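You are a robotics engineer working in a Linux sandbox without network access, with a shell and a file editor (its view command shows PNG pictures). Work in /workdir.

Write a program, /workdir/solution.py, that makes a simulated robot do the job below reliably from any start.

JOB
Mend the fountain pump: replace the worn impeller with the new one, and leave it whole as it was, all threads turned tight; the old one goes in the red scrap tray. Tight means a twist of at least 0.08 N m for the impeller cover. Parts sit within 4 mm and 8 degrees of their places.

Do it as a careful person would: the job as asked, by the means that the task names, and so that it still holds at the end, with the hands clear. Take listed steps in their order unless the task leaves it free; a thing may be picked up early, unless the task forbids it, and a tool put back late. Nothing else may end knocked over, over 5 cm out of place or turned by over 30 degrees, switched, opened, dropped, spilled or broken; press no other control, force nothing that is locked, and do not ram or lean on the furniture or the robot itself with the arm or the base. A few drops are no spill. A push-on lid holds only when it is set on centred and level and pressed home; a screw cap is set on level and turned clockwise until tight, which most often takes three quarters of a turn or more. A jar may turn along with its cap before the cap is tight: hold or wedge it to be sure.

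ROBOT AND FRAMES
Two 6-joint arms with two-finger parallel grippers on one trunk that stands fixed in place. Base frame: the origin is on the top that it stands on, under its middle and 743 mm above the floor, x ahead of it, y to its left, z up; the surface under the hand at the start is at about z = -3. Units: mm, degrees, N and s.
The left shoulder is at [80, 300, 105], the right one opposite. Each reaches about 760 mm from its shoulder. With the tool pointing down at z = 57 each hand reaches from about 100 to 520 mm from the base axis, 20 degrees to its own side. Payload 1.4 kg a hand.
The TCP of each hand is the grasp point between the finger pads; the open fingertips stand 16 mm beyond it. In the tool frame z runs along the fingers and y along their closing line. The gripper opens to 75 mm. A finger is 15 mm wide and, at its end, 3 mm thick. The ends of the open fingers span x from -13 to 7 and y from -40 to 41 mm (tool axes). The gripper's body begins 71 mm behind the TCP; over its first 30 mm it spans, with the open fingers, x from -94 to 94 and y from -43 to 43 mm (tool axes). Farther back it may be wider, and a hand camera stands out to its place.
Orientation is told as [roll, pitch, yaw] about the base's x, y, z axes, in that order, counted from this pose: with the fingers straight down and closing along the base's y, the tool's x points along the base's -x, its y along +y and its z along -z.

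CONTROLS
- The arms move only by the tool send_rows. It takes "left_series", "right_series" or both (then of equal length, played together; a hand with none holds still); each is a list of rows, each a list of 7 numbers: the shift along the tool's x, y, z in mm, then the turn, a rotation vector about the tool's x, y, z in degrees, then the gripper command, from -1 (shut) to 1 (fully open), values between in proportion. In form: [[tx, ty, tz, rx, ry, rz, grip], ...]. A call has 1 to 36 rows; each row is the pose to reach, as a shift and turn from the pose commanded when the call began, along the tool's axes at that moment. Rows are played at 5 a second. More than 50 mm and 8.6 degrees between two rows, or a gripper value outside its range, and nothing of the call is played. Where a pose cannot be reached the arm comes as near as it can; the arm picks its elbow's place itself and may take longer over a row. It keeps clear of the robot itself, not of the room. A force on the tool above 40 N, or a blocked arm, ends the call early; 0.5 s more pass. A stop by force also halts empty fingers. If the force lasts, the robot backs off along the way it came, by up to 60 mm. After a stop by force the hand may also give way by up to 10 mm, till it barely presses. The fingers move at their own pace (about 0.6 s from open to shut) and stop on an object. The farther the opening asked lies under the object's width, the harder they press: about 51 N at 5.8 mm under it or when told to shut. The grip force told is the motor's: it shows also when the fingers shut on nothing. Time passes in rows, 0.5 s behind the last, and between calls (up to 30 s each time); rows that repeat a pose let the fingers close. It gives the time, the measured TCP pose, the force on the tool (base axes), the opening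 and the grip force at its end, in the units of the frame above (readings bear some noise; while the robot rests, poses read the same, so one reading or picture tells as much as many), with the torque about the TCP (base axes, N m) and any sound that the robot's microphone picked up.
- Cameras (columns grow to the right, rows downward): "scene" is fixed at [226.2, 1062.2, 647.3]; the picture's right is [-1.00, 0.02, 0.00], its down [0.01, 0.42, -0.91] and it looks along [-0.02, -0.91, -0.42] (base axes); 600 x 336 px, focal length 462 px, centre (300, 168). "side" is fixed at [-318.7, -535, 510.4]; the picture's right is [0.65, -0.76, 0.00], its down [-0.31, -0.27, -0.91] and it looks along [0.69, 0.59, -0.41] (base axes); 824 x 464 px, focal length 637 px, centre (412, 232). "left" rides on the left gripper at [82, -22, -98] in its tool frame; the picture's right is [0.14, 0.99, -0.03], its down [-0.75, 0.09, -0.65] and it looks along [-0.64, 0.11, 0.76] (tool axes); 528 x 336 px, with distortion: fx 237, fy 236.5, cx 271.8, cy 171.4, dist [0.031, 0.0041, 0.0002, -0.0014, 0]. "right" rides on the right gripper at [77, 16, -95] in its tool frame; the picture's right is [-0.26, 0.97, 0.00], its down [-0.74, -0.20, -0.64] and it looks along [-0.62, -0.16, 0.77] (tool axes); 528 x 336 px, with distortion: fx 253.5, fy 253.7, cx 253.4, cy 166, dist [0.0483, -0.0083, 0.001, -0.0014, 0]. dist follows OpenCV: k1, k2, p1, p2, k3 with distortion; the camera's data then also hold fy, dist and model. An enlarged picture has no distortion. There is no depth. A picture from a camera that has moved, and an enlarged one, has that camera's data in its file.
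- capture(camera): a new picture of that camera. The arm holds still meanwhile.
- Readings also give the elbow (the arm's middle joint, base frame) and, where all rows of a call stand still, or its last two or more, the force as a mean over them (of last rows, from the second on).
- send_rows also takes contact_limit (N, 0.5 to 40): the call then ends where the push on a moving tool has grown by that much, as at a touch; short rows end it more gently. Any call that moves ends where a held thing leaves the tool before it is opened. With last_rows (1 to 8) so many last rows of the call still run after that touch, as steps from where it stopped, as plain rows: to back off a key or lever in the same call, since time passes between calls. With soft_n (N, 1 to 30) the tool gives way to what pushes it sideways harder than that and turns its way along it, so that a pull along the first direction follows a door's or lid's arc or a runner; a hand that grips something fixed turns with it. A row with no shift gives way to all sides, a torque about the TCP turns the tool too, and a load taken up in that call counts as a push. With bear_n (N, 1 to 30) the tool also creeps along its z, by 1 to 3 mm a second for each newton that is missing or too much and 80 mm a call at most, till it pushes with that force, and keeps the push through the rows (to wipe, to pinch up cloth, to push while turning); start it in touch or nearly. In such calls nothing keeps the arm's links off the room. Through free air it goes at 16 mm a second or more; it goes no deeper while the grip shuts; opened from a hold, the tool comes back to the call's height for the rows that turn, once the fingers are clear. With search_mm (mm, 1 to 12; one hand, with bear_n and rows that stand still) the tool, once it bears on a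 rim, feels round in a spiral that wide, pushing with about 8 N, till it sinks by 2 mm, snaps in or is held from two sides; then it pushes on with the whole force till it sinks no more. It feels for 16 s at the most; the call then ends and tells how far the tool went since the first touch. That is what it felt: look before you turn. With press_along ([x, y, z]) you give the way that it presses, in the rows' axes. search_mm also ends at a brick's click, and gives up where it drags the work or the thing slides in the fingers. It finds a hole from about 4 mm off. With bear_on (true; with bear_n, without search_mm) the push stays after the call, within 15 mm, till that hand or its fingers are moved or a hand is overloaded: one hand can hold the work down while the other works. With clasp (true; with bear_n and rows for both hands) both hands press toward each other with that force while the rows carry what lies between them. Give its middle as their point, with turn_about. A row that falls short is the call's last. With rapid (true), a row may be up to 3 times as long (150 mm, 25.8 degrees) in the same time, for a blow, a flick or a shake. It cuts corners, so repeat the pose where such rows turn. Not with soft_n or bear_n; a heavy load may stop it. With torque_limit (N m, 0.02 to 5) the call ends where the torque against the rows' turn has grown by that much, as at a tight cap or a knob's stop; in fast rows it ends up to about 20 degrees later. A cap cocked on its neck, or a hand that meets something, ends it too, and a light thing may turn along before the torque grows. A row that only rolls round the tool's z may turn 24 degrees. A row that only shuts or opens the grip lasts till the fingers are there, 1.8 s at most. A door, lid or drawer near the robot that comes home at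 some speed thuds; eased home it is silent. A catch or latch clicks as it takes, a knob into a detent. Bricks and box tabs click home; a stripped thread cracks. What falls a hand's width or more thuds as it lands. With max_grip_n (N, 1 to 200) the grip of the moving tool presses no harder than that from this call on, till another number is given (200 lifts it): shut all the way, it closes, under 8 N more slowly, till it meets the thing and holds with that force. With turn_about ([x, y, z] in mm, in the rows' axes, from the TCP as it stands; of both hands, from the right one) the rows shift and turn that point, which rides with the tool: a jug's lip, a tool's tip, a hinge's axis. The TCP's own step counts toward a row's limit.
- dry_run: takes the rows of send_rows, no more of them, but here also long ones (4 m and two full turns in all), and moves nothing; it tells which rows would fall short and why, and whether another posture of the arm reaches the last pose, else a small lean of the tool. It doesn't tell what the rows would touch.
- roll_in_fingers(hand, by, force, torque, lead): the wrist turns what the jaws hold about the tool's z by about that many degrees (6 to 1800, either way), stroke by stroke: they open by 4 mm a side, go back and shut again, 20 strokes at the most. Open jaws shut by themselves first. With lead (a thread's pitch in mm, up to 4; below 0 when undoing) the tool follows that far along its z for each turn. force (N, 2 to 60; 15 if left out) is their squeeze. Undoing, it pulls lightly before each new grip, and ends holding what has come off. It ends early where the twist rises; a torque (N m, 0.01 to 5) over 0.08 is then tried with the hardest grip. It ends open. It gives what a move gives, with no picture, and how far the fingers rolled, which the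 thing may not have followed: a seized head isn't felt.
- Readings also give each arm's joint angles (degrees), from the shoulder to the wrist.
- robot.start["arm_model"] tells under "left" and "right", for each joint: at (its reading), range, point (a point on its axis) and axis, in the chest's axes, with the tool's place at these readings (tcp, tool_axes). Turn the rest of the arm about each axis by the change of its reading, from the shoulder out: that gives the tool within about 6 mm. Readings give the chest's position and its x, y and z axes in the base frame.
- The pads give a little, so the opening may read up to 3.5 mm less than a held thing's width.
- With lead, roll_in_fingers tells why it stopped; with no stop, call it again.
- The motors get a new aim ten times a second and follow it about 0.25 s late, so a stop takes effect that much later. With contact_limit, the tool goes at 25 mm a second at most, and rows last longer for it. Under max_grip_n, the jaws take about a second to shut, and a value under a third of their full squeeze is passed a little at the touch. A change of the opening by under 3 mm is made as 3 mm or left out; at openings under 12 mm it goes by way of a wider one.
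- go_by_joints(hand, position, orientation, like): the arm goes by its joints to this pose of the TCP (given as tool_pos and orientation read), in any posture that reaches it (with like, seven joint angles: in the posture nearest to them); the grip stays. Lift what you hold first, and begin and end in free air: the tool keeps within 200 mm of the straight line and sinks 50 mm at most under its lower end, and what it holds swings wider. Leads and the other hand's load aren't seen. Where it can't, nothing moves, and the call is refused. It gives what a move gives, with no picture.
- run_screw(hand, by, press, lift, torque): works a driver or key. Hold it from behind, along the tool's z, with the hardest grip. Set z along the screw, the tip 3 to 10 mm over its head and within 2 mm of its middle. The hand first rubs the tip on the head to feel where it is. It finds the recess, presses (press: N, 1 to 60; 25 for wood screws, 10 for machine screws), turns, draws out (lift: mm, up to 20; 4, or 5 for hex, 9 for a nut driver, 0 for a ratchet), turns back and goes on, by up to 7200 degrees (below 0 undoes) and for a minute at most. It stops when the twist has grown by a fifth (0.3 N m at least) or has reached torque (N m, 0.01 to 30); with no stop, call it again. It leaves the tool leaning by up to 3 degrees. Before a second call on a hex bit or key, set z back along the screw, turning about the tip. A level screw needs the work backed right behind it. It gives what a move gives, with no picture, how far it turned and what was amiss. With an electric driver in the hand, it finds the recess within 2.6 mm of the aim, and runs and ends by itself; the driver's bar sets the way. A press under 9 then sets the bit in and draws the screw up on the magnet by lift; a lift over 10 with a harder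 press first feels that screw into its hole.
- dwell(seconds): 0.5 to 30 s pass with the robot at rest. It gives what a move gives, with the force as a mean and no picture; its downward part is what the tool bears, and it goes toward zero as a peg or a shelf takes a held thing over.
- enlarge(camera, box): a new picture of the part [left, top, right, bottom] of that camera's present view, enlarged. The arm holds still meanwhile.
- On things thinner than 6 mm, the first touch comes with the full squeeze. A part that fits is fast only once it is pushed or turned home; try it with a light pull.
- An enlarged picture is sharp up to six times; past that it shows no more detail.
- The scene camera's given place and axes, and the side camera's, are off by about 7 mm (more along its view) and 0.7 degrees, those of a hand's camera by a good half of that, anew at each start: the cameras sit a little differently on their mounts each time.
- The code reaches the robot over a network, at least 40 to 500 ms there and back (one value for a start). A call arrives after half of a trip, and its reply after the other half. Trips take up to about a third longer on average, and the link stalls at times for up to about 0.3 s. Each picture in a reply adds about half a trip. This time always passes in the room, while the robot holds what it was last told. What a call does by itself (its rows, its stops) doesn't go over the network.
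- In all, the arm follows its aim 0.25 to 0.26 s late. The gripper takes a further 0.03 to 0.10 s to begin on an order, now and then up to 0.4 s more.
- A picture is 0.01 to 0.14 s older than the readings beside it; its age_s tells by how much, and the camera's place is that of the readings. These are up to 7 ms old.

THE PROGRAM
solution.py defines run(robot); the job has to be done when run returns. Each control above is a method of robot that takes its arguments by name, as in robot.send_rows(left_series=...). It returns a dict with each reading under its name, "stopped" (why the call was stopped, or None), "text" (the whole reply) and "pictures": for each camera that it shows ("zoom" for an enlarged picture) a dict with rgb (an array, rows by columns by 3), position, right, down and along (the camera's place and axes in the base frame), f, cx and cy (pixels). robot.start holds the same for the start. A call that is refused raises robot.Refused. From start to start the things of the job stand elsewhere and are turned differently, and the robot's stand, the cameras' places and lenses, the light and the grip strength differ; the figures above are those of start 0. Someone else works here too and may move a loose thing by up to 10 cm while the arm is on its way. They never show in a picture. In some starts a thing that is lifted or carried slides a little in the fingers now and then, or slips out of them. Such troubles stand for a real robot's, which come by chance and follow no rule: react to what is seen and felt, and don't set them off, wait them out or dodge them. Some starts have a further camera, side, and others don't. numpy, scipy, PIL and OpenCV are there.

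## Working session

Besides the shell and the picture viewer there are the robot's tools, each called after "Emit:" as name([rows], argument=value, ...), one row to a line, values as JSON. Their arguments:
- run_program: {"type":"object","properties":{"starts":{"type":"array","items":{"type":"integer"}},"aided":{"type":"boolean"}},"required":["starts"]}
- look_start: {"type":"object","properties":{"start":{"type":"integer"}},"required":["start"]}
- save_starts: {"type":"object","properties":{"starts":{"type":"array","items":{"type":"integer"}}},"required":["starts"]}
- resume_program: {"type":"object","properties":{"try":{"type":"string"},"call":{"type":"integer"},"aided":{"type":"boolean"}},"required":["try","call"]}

Start 0 reads:
t: 0.0
left_tool_pos: [398.0, 294.0, 114.0]
left_orientation: [-0.6, 0.6, 0.1]
left_wrist_force: [0.1, 0.3, -0.6]
left_wrist_torque: [-0.02, 0.0, 0.01]
left_grip_width: 75.2
left_finger_force: 0.1
left_joint angles: [0.7, 25.2, 0.0, 76.3, 79.0, 89.4, 0.7]
left_elbow: [192.0, 298.0, 343.9]
right_tool_pos: [397.4, -295.0, 121.2]
right_orientation: [0.6, 1.3, -0.2]
right_wrist_force: [-0.6, 0.2, 0.1]
right_wrist_torque: [-0.01, -0.04, -0.01]
right_grip_width: 75.2
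right_finger_force: 0.0
right_joint angles: [0.5, 25.9, 0.0, 73.8, 81.7, 89.3, 0.6]
right_elbow: [195.2, -299.0, 343.0]
chest position: [-0.0, -0.1, 105.0]
chest axes: [[1.0, 0.0, 0.0], [0.0, 1.0, 0.0], [0.0, 0.0, 1.0]]
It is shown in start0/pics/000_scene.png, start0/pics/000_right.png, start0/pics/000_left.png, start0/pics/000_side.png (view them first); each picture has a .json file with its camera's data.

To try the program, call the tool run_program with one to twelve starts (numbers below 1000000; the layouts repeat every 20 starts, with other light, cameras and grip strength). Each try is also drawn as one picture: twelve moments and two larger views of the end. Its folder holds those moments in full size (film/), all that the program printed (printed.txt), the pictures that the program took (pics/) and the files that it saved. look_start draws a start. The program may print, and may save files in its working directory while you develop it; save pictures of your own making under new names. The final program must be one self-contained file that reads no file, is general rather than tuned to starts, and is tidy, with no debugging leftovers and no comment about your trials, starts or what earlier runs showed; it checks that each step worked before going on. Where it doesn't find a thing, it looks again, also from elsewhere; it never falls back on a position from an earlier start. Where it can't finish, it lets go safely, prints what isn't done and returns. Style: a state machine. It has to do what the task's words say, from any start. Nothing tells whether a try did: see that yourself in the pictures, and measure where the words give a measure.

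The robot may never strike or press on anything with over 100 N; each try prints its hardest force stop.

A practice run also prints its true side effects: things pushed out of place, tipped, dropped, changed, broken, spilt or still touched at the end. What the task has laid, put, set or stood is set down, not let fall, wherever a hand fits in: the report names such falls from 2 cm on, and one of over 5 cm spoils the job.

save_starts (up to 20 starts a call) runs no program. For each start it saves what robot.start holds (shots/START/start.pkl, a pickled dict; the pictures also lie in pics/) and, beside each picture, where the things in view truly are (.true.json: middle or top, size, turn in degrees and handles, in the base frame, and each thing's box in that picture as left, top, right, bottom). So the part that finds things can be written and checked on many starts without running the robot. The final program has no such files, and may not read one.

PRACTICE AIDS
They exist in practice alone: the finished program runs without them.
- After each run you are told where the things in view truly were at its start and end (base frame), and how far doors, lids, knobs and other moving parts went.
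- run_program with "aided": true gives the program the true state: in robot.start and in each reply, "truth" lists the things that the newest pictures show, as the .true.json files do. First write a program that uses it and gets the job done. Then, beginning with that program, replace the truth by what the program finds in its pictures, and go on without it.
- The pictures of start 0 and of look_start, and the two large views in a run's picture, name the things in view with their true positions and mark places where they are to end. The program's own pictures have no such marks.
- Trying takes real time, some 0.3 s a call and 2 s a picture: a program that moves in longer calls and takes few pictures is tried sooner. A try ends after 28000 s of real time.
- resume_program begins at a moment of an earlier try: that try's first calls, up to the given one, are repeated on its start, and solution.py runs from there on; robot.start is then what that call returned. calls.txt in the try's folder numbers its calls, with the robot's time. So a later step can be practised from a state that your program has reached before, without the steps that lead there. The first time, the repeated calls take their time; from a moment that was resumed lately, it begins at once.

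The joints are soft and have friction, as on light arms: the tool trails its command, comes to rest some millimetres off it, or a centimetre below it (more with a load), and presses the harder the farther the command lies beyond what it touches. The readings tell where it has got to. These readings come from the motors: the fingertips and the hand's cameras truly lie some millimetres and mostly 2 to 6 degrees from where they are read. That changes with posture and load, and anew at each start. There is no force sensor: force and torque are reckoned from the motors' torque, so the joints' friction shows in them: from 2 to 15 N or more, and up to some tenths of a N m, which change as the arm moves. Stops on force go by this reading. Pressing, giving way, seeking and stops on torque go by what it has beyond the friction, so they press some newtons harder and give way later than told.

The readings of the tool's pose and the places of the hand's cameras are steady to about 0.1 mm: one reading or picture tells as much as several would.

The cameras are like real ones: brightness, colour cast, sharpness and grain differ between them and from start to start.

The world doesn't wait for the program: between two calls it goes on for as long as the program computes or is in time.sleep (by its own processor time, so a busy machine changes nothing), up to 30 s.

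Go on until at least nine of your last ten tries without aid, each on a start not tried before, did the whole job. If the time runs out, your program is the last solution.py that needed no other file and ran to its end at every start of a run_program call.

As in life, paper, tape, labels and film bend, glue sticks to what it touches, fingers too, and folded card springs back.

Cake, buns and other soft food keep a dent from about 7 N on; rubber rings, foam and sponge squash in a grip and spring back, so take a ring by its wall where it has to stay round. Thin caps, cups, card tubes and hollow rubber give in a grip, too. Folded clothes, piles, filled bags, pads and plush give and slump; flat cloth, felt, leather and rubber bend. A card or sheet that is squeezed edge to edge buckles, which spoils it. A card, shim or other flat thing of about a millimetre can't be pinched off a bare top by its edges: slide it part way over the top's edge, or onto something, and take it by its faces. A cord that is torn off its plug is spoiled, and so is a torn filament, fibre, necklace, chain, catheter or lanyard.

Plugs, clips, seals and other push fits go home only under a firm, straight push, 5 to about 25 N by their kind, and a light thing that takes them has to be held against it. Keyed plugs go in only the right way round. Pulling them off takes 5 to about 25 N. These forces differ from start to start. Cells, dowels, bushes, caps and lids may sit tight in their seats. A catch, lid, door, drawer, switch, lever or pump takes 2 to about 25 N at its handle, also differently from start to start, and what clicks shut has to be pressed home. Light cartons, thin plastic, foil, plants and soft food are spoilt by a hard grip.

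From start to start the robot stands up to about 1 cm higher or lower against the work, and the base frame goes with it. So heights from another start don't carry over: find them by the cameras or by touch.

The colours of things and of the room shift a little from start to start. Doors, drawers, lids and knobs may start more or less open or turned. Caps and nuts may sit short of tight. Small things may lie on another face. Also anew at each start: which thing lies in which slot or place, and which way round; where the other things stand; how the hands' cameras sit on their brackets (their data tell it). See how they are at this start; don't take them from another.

```bash
cd /workdir; ls -laR . | head -50; cat start0/pics/*.json; nproc; free -g; python3 -c "import cv2, scipy, numpy; print(cv2.__version__, scipy.__version__, numpy.__version__)"; pip list 2>/dev/null
```

```text
.:
total 16
drwxr-xr-x  4 agent agent 4096 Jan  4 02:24 .
drwxr-xr-x 22 root  root  4096 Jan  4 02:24 ..
drwxr-xr-x  2 agent agent 4096 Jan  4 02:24 pics
drwxr-xr-x  3 agent agent 4096 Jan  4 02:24 start0

./pics:
total 8
drwxr-xr-x 2 agent agent 4096 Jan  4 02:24 .
drwxr-xr-x 4 agent agent 4096 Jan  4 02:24 ..

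./start0:
total 12
drwxr-xr-x 3 agent agent 4096 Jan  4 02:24 .
drwxr-xr-x 4 agent agent 4096 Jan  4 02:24 ..
drwxr-xr-x 2 agent agent 4096 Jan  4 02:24 pics

./start0/pics:
total 1244
drwxr-xr-x 2 agent agent   4096 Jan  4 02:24 .
drwxr-xr-x 3 agent agent   4096 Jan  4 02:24 ..
-rw-r--r-- 1 agent agent    270 Jan  1  1970 000_left.json
-rw-r--r-- 1 agent agent 223160 Jan  1  1970 000_left.png
-rw-r--r-- 1 agent agent    273 Jan  1  1970 000_right.json
-rw-r--r-- 1 agent agent 228510 Jan  1  1970 000_right.png
-rw-r--r-- 1 agent agent    196 Jan  1  1970 000_scene.json
-rw-r--r-- 1 agent agent 319407 Jan  1  1970 000_scene.png
-rw-r--r-- 1 agent agent    197 Jan  1  1970 000_side.json
-rw-r--r-- 1 agent agent 474400 Jan  1  1970 000_side.png
{"position": [316.5, 272.2, 213.5], "right": [-0.1386, 0.9902, 0.02], "down": [0.7598, 0.0933, 0.6433], "along": [0.6352, 0.1043, -0.7653], "f": 237.0, "cx": 271.8, "cy": 171.4, "fy": 236.5, "dist": [0.031, 0.0041, 0.0002, -0.0014, 0], "model": "radial", "age_s": 0.051}{"position": [321.7, -278.9, 218.7], "right": [0.2625, 0.9649, 0.0067], "down": [0.7562, -0.21, 0.6197], "along": [0.5993, -0.1576, -0.7849], "f": 253.5, "cx": 253.4, "cy": 166.0, "fy": 253.7, "dist": [0.0483, -0.0083, 0.001, -0.0014, 0], "model": "radial", "age_s": 0.045}{"position": [226.2, 1062.2, 647.3], "right": [-0.9999, 0.0172, 0.0], "down": [0.0072, 0.4204, -0.9073], "along": [-0.0156, -0.9072, -0.4205], "f": 461.6, "cx": 300.0, "cy": 168.0, "age_s": 0.053}{"position": [-318.7, -535.0, 510.4], "right": [0.6519, -0.7583, 0.0], "down": [-0.3108, -0.2672, -0.9122], "along": [0.6917, 0.5946, -0.4098], "f": 637.4, "cx": 412.0, "cy": 232.0, "age_s": 0.031}2
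               total        used        free      shared  buff/cache   available
Mem:               3           0           3           0           0           3
Swap:              0           0           0
4.12.0 1.16.1 2.3.5
```

View /workdir/start0/pics/000_scene.png

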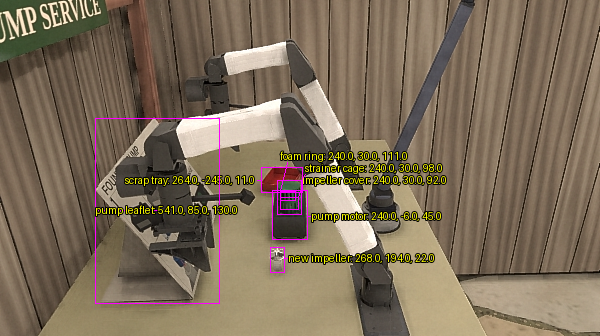

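View /workdir/start0/pics/000_right.png

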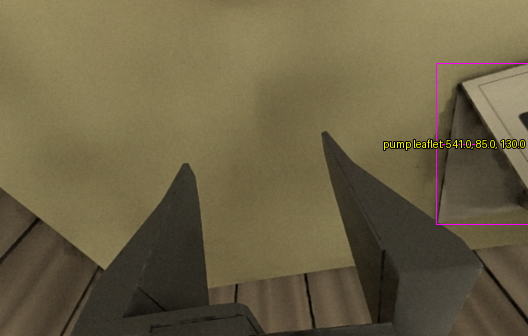

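View /workdir/start0/pics/000_left.png

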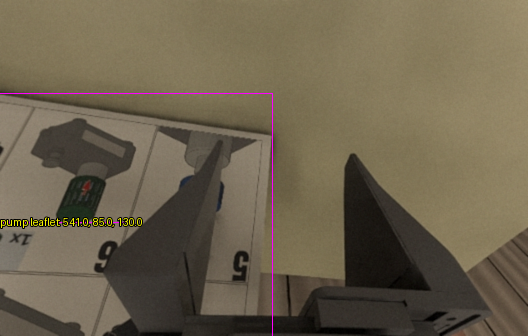

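View /workdir/start0/pics/000_side.png

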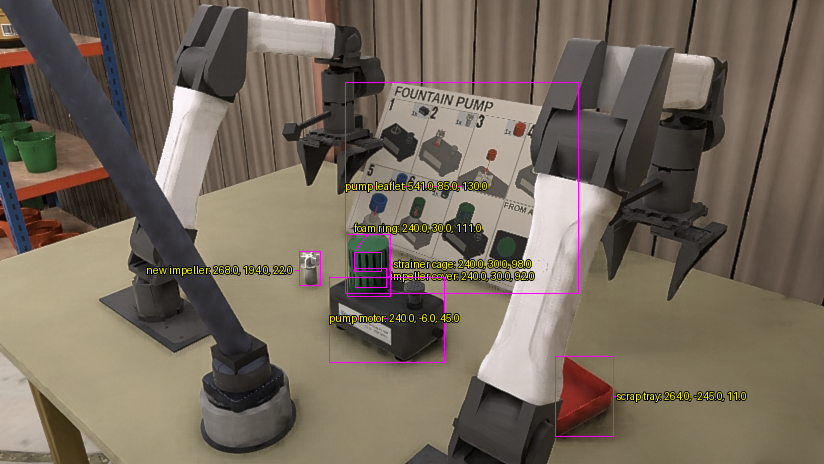

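Emit:
save_starts(starts=[0,1,2,3,4,5,6,7,8,9,10,11,12,13,14,15,16,17,18,19])

```text
shots/0: start.pkl, pics/000_scene.true.json, pics/000_right.true.json, pics/000_left.true.json, pics/000_side.true.json
shots/1: start.pkl, pics/000_scene.true.json, pics/000_right.true.json, pics/000_left.true.json, pics/000_side.true.json
shots/2: start.pkl, pics/000_scene.true.json, pics/000_right.true.json, pics/000_left.true.json, pics/000_side.true.json
shots/3: start.pkl, pics/000_scene.true.json, pics/000_right.true.json, pics/000_left.true.json, pics/000_side.true.json
shots/4: start.pkl, pics/000_scene.true.json, pics/000_right.true.json, pics/000_left.true.json, pics/000_side.true.json
shots/5: start.pkl, pics/000_scene.true.json, pics/000_right.true.json, pics/000_left.true.json, pics/000_side.true.json
shots/6: start.pkl, pics/000_scene.true.json, pics/000_right.true.json, pics/000_left.true.json, pics/000_side.true.json
shots/7: start.pkl, pics/000_scene.true.json, pics/000_right.true.json, pics/000_left.true.json, pics/000_side.true.json
shots/8: start.pkl, pics/000_scene.true.json, pics/000_right.true.json, pics/000_left.true.json, pics/000_side.true.json
shots/9: start.pkl, pics/000_scene.true.json, pics/000_right.true.json, pics/000_left.true.json, pics/000_side.true.json
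shots/10: start.pkl, pics/000_scene.true.json, pics/000_right.true.json, pics/000_left.true.json, pics/000_side.true.json
shots/11: start.pkl, pics/000_scene.true.json, pics/000_right.true.json, pics/000_left.true.json, pics/000_side.true.json
shots/12: start.pkl, pics/000_scene.true.json, pics/000_right.true.json, pics/000_left.true.json, pics/000_side.true.json
shots/13: start.pkl, pics/000_scene.true.json, pics/000_right.true.json, pics/000_left.true.json, pics/000_side.true.json
shots/14: start.pkl, pics/000_scene.true.json, pics/000_right.true.json, pics/000_left.true.json, pics/000_side.true.json
shots/15: start.pkl, pics/000_scene.true.json, pics/000_right.true.json, pics/000_left.true.json, pics/000_side.true.json
shots/16: start.pkl, pics/000_scene.true.json, pics/000_right.true.json, pics/000_left.true.json, pics/000_side.true.json
shots/17: start.pkl, pics/000_scene.true.json, pics/000_right.true.json, pics/000_left.true.json, pics/000_side.true.json
shots/18: start.pkl, pics/000_scene.true.json, pics/000_right.true.json, pics/000_left.true.json, pics/000_side.true.json
shots/19: start.pkl, pics/000_scene.true.json, pics/000_right.true.json, pics/000_left.true.json, pics/000_side.true.json
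```

```bash
cd /workdir; ls shots/0/pics; cat shots/0/pics/000_scene.true.json; echo; cat shots/0/pics/000_side.true.json; python3 -c "
import pickle
d=pickle.load(open('shots/0/start.pkl','rb'))
for k,v in d.items():
    if k!='pictures': print(k,':',v)
for k,v in d['pictures'].items(): print(k,{a:b for a,b in v.items() if a!='rgb'})
"
```

```text
000_left.json
000_left.png
000_left.true.json
000_right.json
000_right.png
000_right.true.json
000_scene.json
000_scene.png
000_scene.true.json
000_side.json
000_side.png
000_side.true.json
{"time_s": 0.0, "things": [{"name": "new impeller", "centre": [268.0, 194.0, 22.0], "size": [33.0, 33.0, 50.0], "yaw": 147.0, "tilt": 0, "foot_top_z": [-3.0, 47.0], "box": [270, 247, 284, 272]}, {"name": "foam ring", "centre": [240.0, 30.0, 111.0], "size": [45.0, 43.0, 24.0], "yaw": -91.0, "tilt": 0, "foot_top_z": [99.0, 123.0], "box": [280, 191, 295, 200]}, {"name": "impeller cover", "centre": [240.0, 30.0, 92.0], "size": [49.0, 49.0, 57.0], "yaw": -91.0, "tilt": 0, "foot_top_z": [63.0, 120.0], "box": [280, 197, 298, 209]}, {"name": "strainer cage", "centre": [240.0, 30.0, 98.0], "size": [58.0, 58.0, 69.0], "yaw": -91.0, "tilt": 0, "foot_top_z": [63.0, 132.0], "box": [277, 180, 301, 214]}, {"name": "scrap tray", "centre": [264.0, -245.0, 11.0], "size": [130.0, 100.0, 28.0], "yaw": -106.0, "tilt": 0, "foot_top_z": [-3.0, 25.0], "box": [261, 167, 302, 192]}, {"name": "pump leaflet", "centre": [541.0, 85.0, 130.0], "size": [420.0, 193.0, 265.0], "yaw": -89.0, "tilt": 0, "foot_top_z": [-3.0, 262.0], "box": [95, 118, 219, 303]}, {"name": "pump motor", "centre": [240.0, -6.0, 45.0], "size": [161.0, 86.0, 97.0], "yaw": -91.0, "tilt": 0, "foot_top_z": [-3.0, 94.0], "box": [272, 190, 307, 239]}]}
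{"time_s": 0.0, "things": [{"name": "new impeller", "centre": [268.0, 194.0, 22.0], "size": [33.0, 33.0, 50.0], "yaw": 147.0, "tilt": 0, "foot_top_z": [-3.0, 47.0], "box": [299, 251, 320, 285]}, {"name": "foam ring", "centre": [240.0, 30.0, 111.0], "size": [45.0, 43.0, 24.0], "yaw": -91.0, "tilt": 0, "foot_top_z": [99.0, 123.0], "box": [354, 252, 381, 271]}, {"name": "impeller cover", "centre": [240.0, 30.0, 92.0], "size": [49.0, 49.0, 57.0], "yaw": -91.0, "tilt": 0, "foot_top_z": [63.0, 120.0], "box": [355, 268, 386, 287]}, {"name": "strainer cage", "centre": [240.0, 30.0, 98.0], "size": [58.0, 58.0, 69.0], "yaw": -91.0, "tilt": 0, "foot_top_z": [63.0, 132.0], "box": [347, 234, 390, 296]}, {"name": "scrap tray", "centre": [264.0, -245.0, 11.0], "size": [130.0, 100.0, 28.0], "yaw": -106.0, "tilt": 0, "foot_top_z": [-3.0, 25.0], "box": [555, 356, 613, 436]}, {"name": "pump leaflet", "centre": [541.0, 85.0, 130.0], "size": [420.0, 193.0, 265.0], "yaw": -89.0, "tilt": 0, "foot_top_z": [-3.0, 262.0], "box": [345, 82, 578, 293]}, {"name": "pump motor", "centre": [240.0, -6.0, 45.0], "size": [161.0, 86.0, 97.0], "yaw": -91.0, "tilt": 0, "foot_top_z": [-3.0, 94.0], "box": [329, 277, 444, 362]}]}stopped : None
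text : t: 0.0
left_tool_pos: [398.0, 294.0, 114.0]
left_orientation: [-0.6, 0.6, 0.1]
left_wrist_force: [0.1, 0.3, -0.6]
left_wrist_torque: [-0.02, 0.0, 0.01]
left_grip_width: 75.2
left_finger_force: 0.1
left_joint angles: [0.7, 25.2, 0.0, 76.3, 79.0, 89.4, 0.7]
left_elbow: [192.0, 298.0, 343.9]
right_tool_pos: [397.4, -295.0, 121.2]
right_orientation: [0.6, 1.3, -0.2]
right_wrist_force: [-0.6, 0.2, 0.1]
right_wrist_torque: [-0.01, -0.04, -0.01]
right_grip_width: 75.2
right_finger_force: 0.0
right_joint angles: [0.5, 25.9, 0.0, 73.8, 81.7, 89.3, 0.6]
right_elbow: [195.2, -299.0, 343.0]
chest position: [-0.0, -0.1, 105.0]
chest axes: [[1.0, 0.0, 0.0], [0.0, 1.0, 0.0], [0.0, 0.0, 1.0]]
t : 0.0
left_tool_pos : [398.0, 294.0, 114.0]
left_orientation : [-0.6, 0.6, 0.1]
left_wrist_force : [0.1, 0.3, -0.6]
left_wrist_torque : [-0.02, 0.0, 0.01]
left_grip_width : 75.2
left_finger_force : 0.1
left_joint angles : [0.7, 25.2, 0.0, 76.3, 79.0, 89.4, 0.7]
left_elbow : [192.0, 298.0, 343.9]
right_tool_pos : [397.4, -295.0, 121.2]
right_orientation : [0.6, 1.3, -0.2]
right_wrist_force : [-0.6, 0.2, 0.1]
right_wrist_torque : [-0.01, -0.04, -0.01]
right_grip_width : 75.2
right_finger_force : 0.0
right_joint angles : [0.5, 25.9, 0.0, 73.8, 81.7, 89.3, 0.6]
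right_elbow : [195.2, -299.0, 343.0]
chest position : [-0.0, -0.1, 105.0]
chest axes : [[1.0, 0.0, 0.0], [0.0, 1.0, 0.0], [0.0, 0.0, 1.0]]
arm_model : {'left': {'at': [0.67, 25.21, 0.0, 76.31, 79.04, 89.4, 0.73], 'range': [[-148.0, 173.0], [-88.0, 118.0], [0.0, 0.0], [2.0, 175.0], [-88.0, 88.0], [2.0, 178.0], [-118.0, 118.0]], 'point': [[60.0, 300.0, -40.9], [80.0, 299.7, 0.0], [80.0, 299.7, 0.0], [192.4, 298.4, 238.9], [444.5, 295.5, 248.8], [483.2, 295.1, 174.4], [443.4, 295.2, 139.5]], 'axis': [[0.0, 0.0, -1.0], [0.0116, 0.9999, 0.0], [0.0, 0.0, 0.0], [0.0116, 0.9999, 0.0], [0.0116, 0.9999, 0.0], [0.9999, -0.0116, -0.0096], [0.0097, 0.0103, 0.9999]], 'slides': [False, False, False, False, False, False, False], 'tcp': [398.1, 293.8, 8.9], 'tool_axes': [[-1.0, -0.001, 0.0097], [-0.0011, 0.9999, -0.0103], [-0.0097, -0.0103, -0.9999]]}, 'right': {'at': [0.47, 25.9, 0.0, 73.76, 81.67, 89.35, 0.64], 'range': [[-148.0, 173.0], [-88.0, 118.0], [0.0, 0.0], [2.0, 175.0], [-88.0, 88.0], [2.0, 178.0], [-118.0, 118.0]], 'point': [[60.0, -300.0, -40.9], [80.0, -299.8, 0.0], [80.0, -299.8, 0.0], [195.3, -298.9, 237.5], [446.9, -296.8, 255.5], [484.7, -296.5, 180.6], [444.4, -296.5, 146.3]], 'axis': [[0.0, 0.0, 1.0], [-0.0082, 1.0, 0.0], [0.0, 0.0, 0.0], [-0.0082, 1.0, 0.0], [-0.0082, 1.0, 0.0], [-0.9997, -0.0082, 0.0233], [-0.0233, 0.0112, -0.9997]], 'slides': [False, False, False, False, False, False, False], 'tcp': [397.3, -294.9, 16.3], 'tool_axes': [[-0.9997, 0.003, 0.0234], [0.0032, 0.9999, 0.0111], [-0.0233, 0.0112, -0.9997]]}}
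scene {'position': array([ 226.2, 1062.2,  647.3]), 'right': array([-0.9999,  0.0172,  0.    ]), 'down': array([ 0.0072,  0.4204, -0.9073]), 'along': array([-0.0156, -0.9072, -0.4205]), 'f': 461.6, 'cx': 300.0, 'cy': 168.0, 'age_s': 0.053}
right {'position': array([ 321.7, -278.9,  218.7]), 'right': array([0.2625, 0.9649, 0.0067]), 'down': array([ 0.7562, -0.21  ,  0.6197]), 'along': array([ 0.5993, -0.1576, -0.7849]), 'f': 253.5, 'cx': 253.4, 'cy': 166.0, 'fy': 253.7, 'dist': array([ 0.0483, -0.0083,  0.001 , -0.0014,  0.    ]), 'model': 'radial', 'age_s': 0.045}
left {'position': array([316.5, 272.2, 213.5]), 'right': array([-0.1386,  0.9902,  0.02  ]), 'down': array([0.7598, 0.0933, 0.6433]), 'along': array([ 0.6352,  0.1043, -0.7653]), 'f': 237.0, 'cx': 271.8, 'cy': 171.4, 'fy': 236.5, 'dist': array([ 0.031 ,  0.0041,  0.0002, -0.0014,  0.    ]), 'model': 'radial', 'age_s': 0.051}
side {'position': array([-318.7, -535. ,  510.4]), 'right': array([ 0.6519, -0.7583,  0.    ]), 'down': array([-0.3108, -0.2672, -0.9122]), 'along': array([ 0.6917,  0.5946, -0.4098]), 'f': 637.4, 'cx': 412.0, 'cy': 232.0, 'age_s': 0.031}
```

```bash
cd /workdir; python3 -c "
import pickle,json
for s in range(20):
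    d=pickle.load(open(f'shots/{s}/start.pkl','rb'))
    print(s,list(d['pictures']), d['left_tool_pos'], d['right_tool_pos'], d['pictures']['scene']['position'], d['pictures'].get('side',{}).get('position'))
    t=json.load(open(f'shots/{s}/pics/000_scene.true.json'))
    print(t if s==1 else '')
"
```

```text
0 ['scene', 'right', 'left', 'side'] [398.0, 294.0, 114.0] [397.4, -295.0, 121.2] [ 226.2 1062.2  647.3] [-318.7 -535.   510.4]

1 ['scene', 'right', 'left', 'side'] [396.8, 294.0, 114.1] [398.3, -294.4, 121.0] [  25.5   61.4 1054.1] [-378.4 -601.7  463.7]
{'time_s': 0.0, 'things': [{'name': 'new impeller', 'centre': [253.0, 265.0, 22.0], 'size': [33.0, 33.0, 50.0], 'yaw': 5.0, 'tilt': 0, 'foot_top_z': [-3.0, 47.0], 'box': [177, 180, 192, 193]}, {'name': 'foam ring', 'centre': [266.0, -62.0, 111.0], 'size': [45.0, 43.0, 24.0], 'yaw': -86.0, 'tilt': 0, 'foot_top_z': [99.0, 123.0]}, {'name': 'impeller cover', 'centre': [266.0, -62.0, 92.0], 'size': [49.0, 49.0, 57.0], 'yaw': -86.0, 'tilt': 0, 'foot_top_z': [63.0, 120.0]}, {'name': 'strainer cage', 'centre': [266.0, -62.0, 98.0], 'size': [58.0, 58.0, 69.0], 'yaw': -86.0, 'tilt': 0, 'foot_top_z': [63.0, 132.0], 'box': [284, 107, 308, 137]}, {'name': 'red scrap tray', 'top': [275.0, -361.0, 1.0], 'size': [116.0, 86.0], 'yaw': -95.0}, {'name': 'scrap tray', 'centre': [275.0, -361.0, 11.0], 'size': [130.0, 100.0, 28.0], 'yaw': -95.0, 'tilt': 0, 'foot_top_z': [-3.0, 25.0], 'box': [363, 61, 405, 106]}, {'name': 'pump motor', 'centre': [268.0, -98.0, 45.0], 'size': [161.0, 86.0, 97.0], 'yaw': -86.0, 'tilt': 0, 'foot_top_z': [-3.0, 94.0], 'box': [274, 94, 338, 152]}, {'name': 'pump leaflet', 'centre': [554.0, 24.0, 130.0], 'size': [420.0, 193.0, 265.0], 'yaw': -108.0, 'tilt': 0, 'foot_top_z': [-3.0, 262.0], 'box': [107, 0,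 302, 98]}]}
2 ['scene', 'right', 'left', 'side'] [397.8, 294.5, 106.7] [397.4, -294.7, 121.7] [ 55.6 814.7 307.4] [ -90.1 1541.1  424.4]

3 ['scene', 'right', 'left', 'side'] [397.3, 293.4, 113.6] [398.0, -294.6, 120.9] [136.4 855.3 425.6] [1.3000e+00 1.5644e+03 6.2880e+02]

4 ['scene', 'right', 'left', 'side'] [396.6, 294.2, 114.2] [397.8, -294.7, 121.8] [ 321.6 -136.1 1044.4] [-349.2 -492.4  514. ]

5 ['scene', 'right', 'left', 'side'] [396.9, 294.7, 114.9] [398.1, -294.1, 121.5] [ -80.4 1487.1  512.7] [ -50.    43.6 1309.3]

6 ['scene', 'right', 'left', 'side'] [398.4, 294.6, 115.8] [398.0, -295.2, 121.7] [167.8 812.5 334.4] [ 187.5 1552.   457.7]

7 ['scene', 'right', 'left', 'side'] [397.5, 293.8, 116.6] [398.0, -295.3, 121.3] [ 255.2 1111.1  386.7] [-19.5   6.  922.5]

8 ['scene', 'right', 'left', 'side'] [397.0, 294.5, 114.4] [396.9, -294.6, 121.5] [ 29.7 -30.3 978.4] [-316.4  515.7  418.9]

9 ['scene', 'right', 'left', 'side'] [397.4, 294.0, 110.4] [397.3, -293.9, 121.5] [ -87.6  289.1 1060.3] [  98.8 1358.7  387.9]

10 ['scene', 'right', 'left', 'side'] [397.7, 294.1, 113.6] [397.4, -294.7, 121.2] [  11.5 -157.5  898.1] [-240.6 -311.7 1587.4]

11 ['scene', 'right', 'left', 'side'] [397.2, 294.6, 105.5] [397.8, -293.9, 121.8] [  -7.8  -83.  1012.6] [ 166.7 1102.9  676.5]

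12 ['scene', 'right', 'left', 'side'] [397.1, 294.5, 113.5] [397.2, -295.0, 121.8] [   4.6   49.  1030. ] [-198.8 2047.5  806.4]

13 ['scene', 'right', 'left', 'side'] [397.3, 294.5, 114.3] [397.9, -294.5, 121.3] [ 66.3 165.5 956.5] [112.8 771.8 417. ]

14 ['scene', 'right', 'left', 'side'] [397.4, 294.5, 114.1] [398.0, -295.0, 121.2] [ 157.4  113.6 1086.3] [-330.5 -436.   753.2]

15 ['scene', 'right', 'left', 'side'] [397.4, 294.9, 114.3] [397.6, -294.9, 121.5] [-73.4  20.9 970.3] [-247.6  648.3  389.6]

16 ['scene', 'right', 'left', 'side'] [397.8, 294.0, 114.6] [397.5, -294.5, 121.7] [122.2 781.3 329.2] [ -32.2 2003.9  538.6]

17 ['scene', 'right', 'left', 'side'] [306.2, 294.3, 125.7] [398.2, -294.9, 121.8] [246.9 778.2 405.3] [ 29.4 -94.  979.3]

18 ['scene', 'right', 'left', 'side'] [397.6, 294.2, 114.5] [397.1, -294.8, 121.3] [ 291.5 1111.5  559.7] [ -6.1 -81.9 962.8]

19 ['scene', 'right', 'left', 'side'] [396.8, 293.9, 114.2] [397.6, -294.4, 121.4] [ -44.7 -156.  1016.3] [ 156.7 1493.9  562.5]
```

```bash
cd /workdir; mkdir -p dev; cat > dev/layouts.py <<'E'
import pickle,json,glob
for s in range(20):
    T={}
    for f in glob.glob(f'shots/{s}/pics/*.true.json'):
        for t in json.load(open(f))['things']: T[t['name']]=t
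    print(s, ' | '.join(f"{k[:9]} {[int(x) for x in v.get('centre',v.get('top'))]} {int(v['yaw'])}" + (f" tilt{v['tilt']}" if v.get('tilt') else '') for k,v in sorted(T.items()) if k not in('foam ring','impeller cover','red scrap tray')))
    sz={k:v['size'] for k,v in T.items()}
    if s<3: print(sz)
E
python3 dev/layouts.py
python3 -c "
from PIL import Image
for cam in ('scene','side'):
  for part in (0,1):
    W=Image.new('RGB',(600*3,336*4))
    for i in range(10):
        s=part*10+i
        im=Image.open(f'shots/{s}/pics/000_{cam}.png'); print(im.size,end=' ')
        W.paste(im.resize((600,336)),(600*(i%3),336*(i//3)))
    W.save(f'pics/m_{cam}{part}.png')
"
```

```text
0 new impel [268, 194, 22] 147 | pump leaf [541, 85, 130] -89 | pump moto [240, -6, 45] -91 | scrap tra [264, -245, 11] -106 | strainer  [240, 30, 98] -91
{'new impeller': [33.0, 33.0, 50.0], 'foam ring': [45.0, 43.0, 24.0], 'impeller cover': [49.0, 49.0, 57.0], 'strainer cage': [58.0, 58.0, 69.0], 'scrap tray': [130.0, 100.0, 28.0], 'pump leaflet': [420.0, 193.0, 265.0], 'pump motor': [161.0, 86.0, 97.0]}
1 new impel [253, 265, 22] 5 | pump leaf [554, 24, 130] -108 | pump moto [268, -98, 45] -86 | scrap tra [275, -361, 11] -95 | strainer  [266, -62, 98] -86
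{'new impeller': [33.0, 33.0, 50.0], 'foam ring': [45.0, 43.0, 24.0], 'impeller cover': [49.0, 49.0, 57.0], 'strainer cage': [58.0, 58.0, 69.0], 'red scrap tray': [116.0, 86.0], 'scrap tray': [130.0, 100.0, 28.0], 'pump motor': [161.0, 86.0, 97.0], 'pump leaflet': [420.0, 193.0, 265.0]}
2 new impel [231, 218, 22] -69 | pump leaf [549, 91, 129] -86 | pump moto [328, 58, 45] -105 | scrap tra [301, -212, 11] -106 | strainer  [337, 92, 97] -105
{'new impeller': [33.0, 33.0, 50.0], 'foam ring': [45.0, 43.0, 24.0], 'impeller cover': [49.0, 49.0, 57.0], 'strainer cage': [58.0, 58.0, 69.0], 'scrap tray': [130.0, 100.0, 28.0], 'pump leaflet': [420.0, 193.0, 265.0], 'pump motor': [161.0, 86.0, 97.0]}
3 new impel [302, 209, 19] -76 | pump leaf [577, 182, 127] -110 | pump moto [290, 2, 43] -81 | scrap tra [299, -237, 8] -80 | strainer  [285, 37, 95] -81
4 new impel [252, 349, 20] -149 | pump leaf [587, 169, 127] -102 | pump moto [275, 44, 43] -94 | scrap tra [271, -234, 9] -98 | strainer  [278, 79, 96] -94
5 new impel [358, 193, 21] -110 | pump leaf [615, 122, 129] -77 | pump moto [306, 42, 44] -85 | scrap tra [306, -238, 10] -82 | strainer  [303, 78, 97] -85
6 new impel [118, 95, 21] -32 | pump leaf [488, 45, 129] -101 | pump moto [227, -62, 45] -93 | scrap tra [208, -336, 10] -77 | strainer  [229, -26, 97] -93
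7 new impel [335, 237, 23] -169 | pump leaf [578, -9, 130] -95 | pump moto [274, 38, 46] -82 | scrap tra [294, -201, 12] -102 | strainer  [269, 74, 98] -82
8 new impel [240, 138, 21] -1 | pump leaf [600, -62, 129] -76 | pump moto [305, -31, 44] -77 | scrap tra [348, -252, 10] -86 | strainer  [297, 3, 97] -77
9 new impel [162, 90, 25] 37 | pump leaf [598, 271, 132] -99 | pump moto [300, 121, 48] -95 | scrap tra [289, -100, 14] -89 | strainer  [303, 156, 101] -95
10 new impel [299, -70, 20] -138 | pump leaf [584, 24, 128] -79 | pump moto [281, 39, 44] -78 | scrap tra [295, -181, 9] -76 | strainer  [274, 73, 96] -78
11 new impel [235, 189, 25] -120 | pump leaf [595, 156, 133] -94 | pump moto [310, 36, 48] -92 | scrap tra [359, -189, 14] -87 | strainer  [311, 72, 101] -92
12 new impel [433, 155, 22] -67 | pump leaf [660, 211, 130] -101 | pump moto [317, 108, 45] -95 | scrap tra [306, -149, 11] -92 | strainer  [320, 144, 98] -95
13 new impel [365, -68, 19] -173 | pump leaf [577, -32, 126] -88 | pump moto [287, 15, 42] -98 | scrap tra [298, -222, 8] -110 | strainer  [292, 50, 94] -98
14 new impel [153, 112, 18] -99 | pump leaf [579, 201, 126] -93 | pump moto [318, 59, 42] -80 | scrap tra [327, -209, 7] -92 | strainer  [313, 94, 94] -80
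15 new impel [155, 106, 23] 50 | pump leaf [626, 101, 131] -81 | pump moto [303, -19, 46] -96 | scrap tra [326, -242, 12] -92 | strainer  [307, 16, 99] -96
16 new impel [350, 14, 16] -102 | pump leaf [554, 76, 124] -94 | pump moto [255, -90, 40] -85 | scrap tra [259, -350, 5] -103 | strainer  [252, -55, 92] -85
17 new impel [237, 222, 25] -70 | pump leaf [540, 84, 132] -72 | pump moto [248, 46, 48] -86 | scrap tra [289, -247, 14] -100 | strainer  [245, 82, 101] -86
18 new impel [223, 82, 15] 93 | pump leaf [593, 99, 123] -88 | pump moto [310, 160, 39] -92 | scrap tra [306, -137, 4] -83 | strainer  [312, 196, 91] -92
19 new impel [220, 137, 20] 12 | pump leaf [493, 9, 127] -78 | pump moto [237, -83, 43] -81 | scrap tra [263, -363, 9] -105 | strainer  [232, -48, 96] -81
(600, 336) (600, 336) (600, 336) (600, 336) (600, 336) (600, 336) (600, 336) (600, 336) (600, 336) (600, 336) (600, 336) (600, 336) (600, 336) (600, 336) (600, 336) (600, 336) (600, 336) (600, 336) (600, 336) (600, 336) (824, 464) (824, 464) (824, 464) (824, 464) (824, 464) (824, 464) (824, 464) (824, 464) (824, 464) (824, 464) (824, 464) (824, 464) (824, 464) (824, 464) (824, 464) (824, 464) (824, 464) (824, 464) (824, 464) (824, 464) 
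```

View /workdir/pics/m_scene0.png

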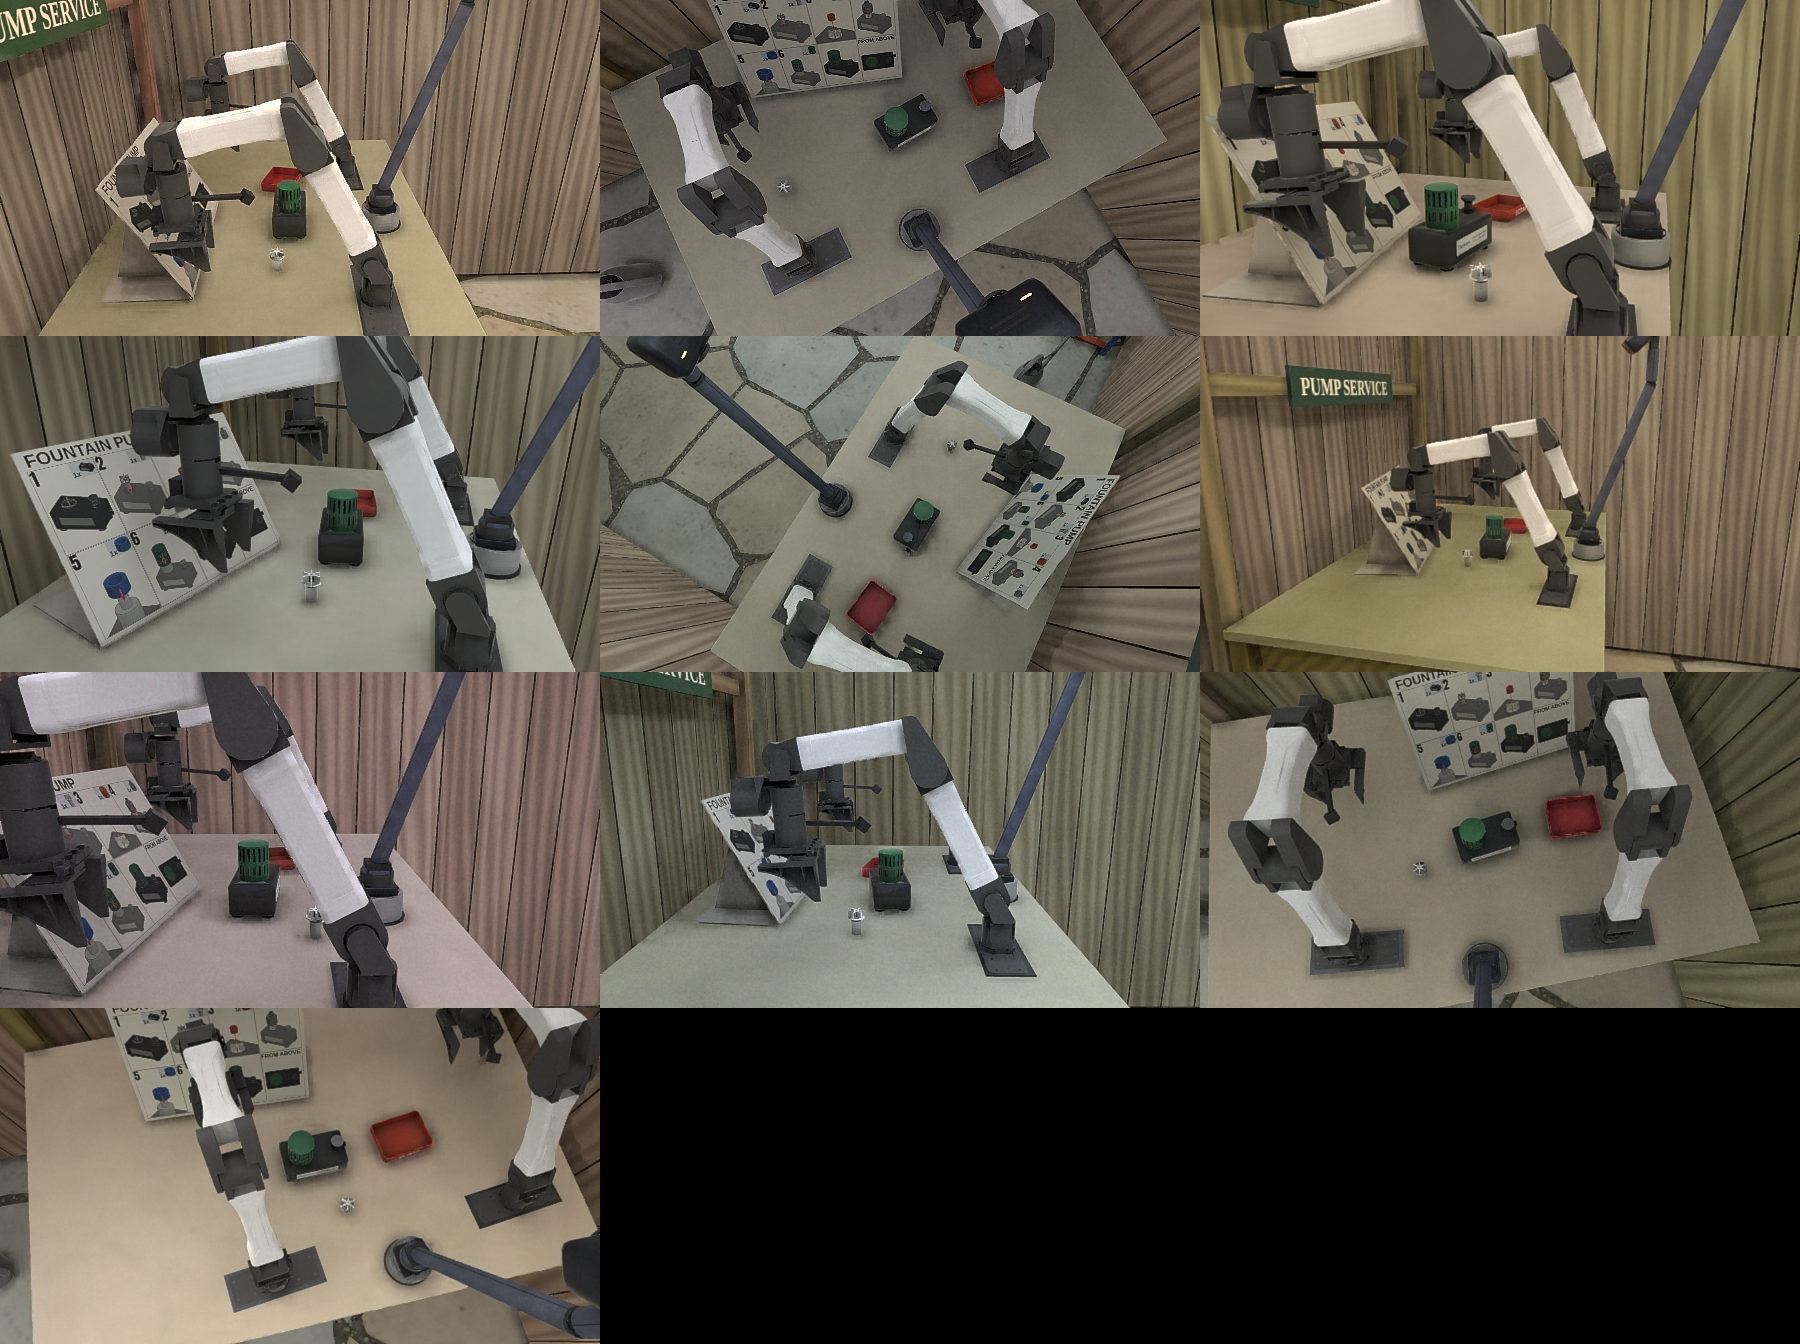

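View /workdir/pics/m_side0.png

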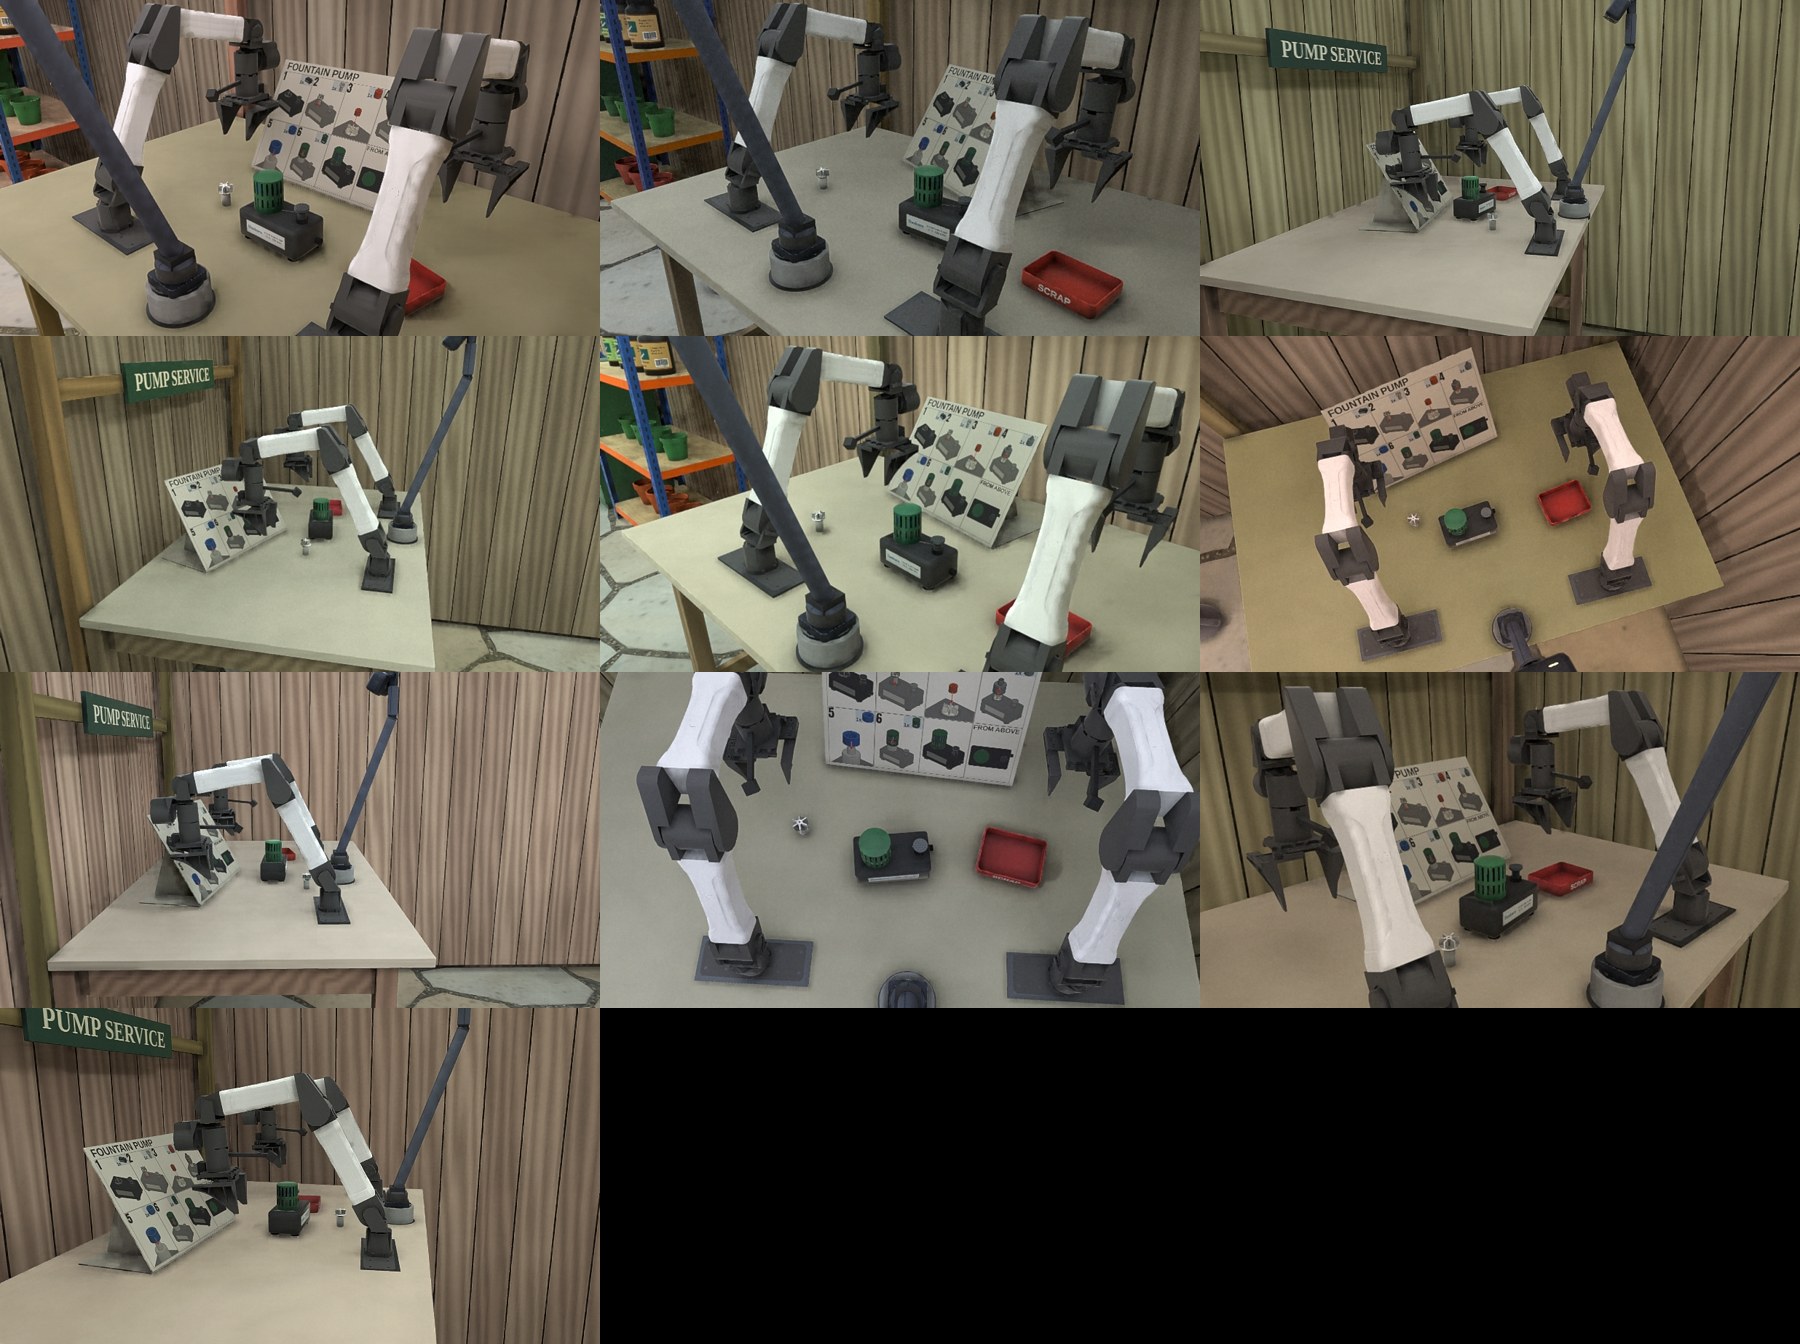

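```bash
cd /workdir; cat > solution.py <<'E'
import numpy as np
from PIL import Image
def run(robot):
    s=robot.start
    print(s.keys())
    print(s['truth'])
    def proj(p,P):
        d=np.array(P)-p['position']; z=d@p['along']
        return np.array([p['cx']+p['f']*(d@p['right'])/z,p['cy']+p['f']*(d@p['down'])/z]), p['f']/z
    T={t['name']:t for t in s['truth']} if isinstance(s['truth'],list) else {t['name']:t for t in s['truth']['things']}
    for cam in ('scene','side'):
        for n,r in (('pump leaflet',230),('pump motor',110),('new impeller',50),('strainer cage',60)):
            c,k=proj(s['pictures'][cam],T[n]['centre'])
            H,W=s['pictures'][cam]['rgb'].shape[:2]
            box=[max(0,c[0]-k*r),max(0,c[1]-k*r*.8),min(W,c[0]+k*r),min(H,c[1]+k*r*.8)]
            try:
                o=robot.enlarge(camera=cam,box=[int(b) for b in box])
                z=o['pictures']['zoom']; print(cam,n,box,z['rgb'].shape,{a:b for a,b in z.items() if a!='rgb'})
                Image.fromarray(z['rgb']).save(f'z_{cam}_{n.replace(" ","_")}.png')
            except robot.Refused as e: print(e)
    print(o['text'])
E
```

```text
(no output)
```

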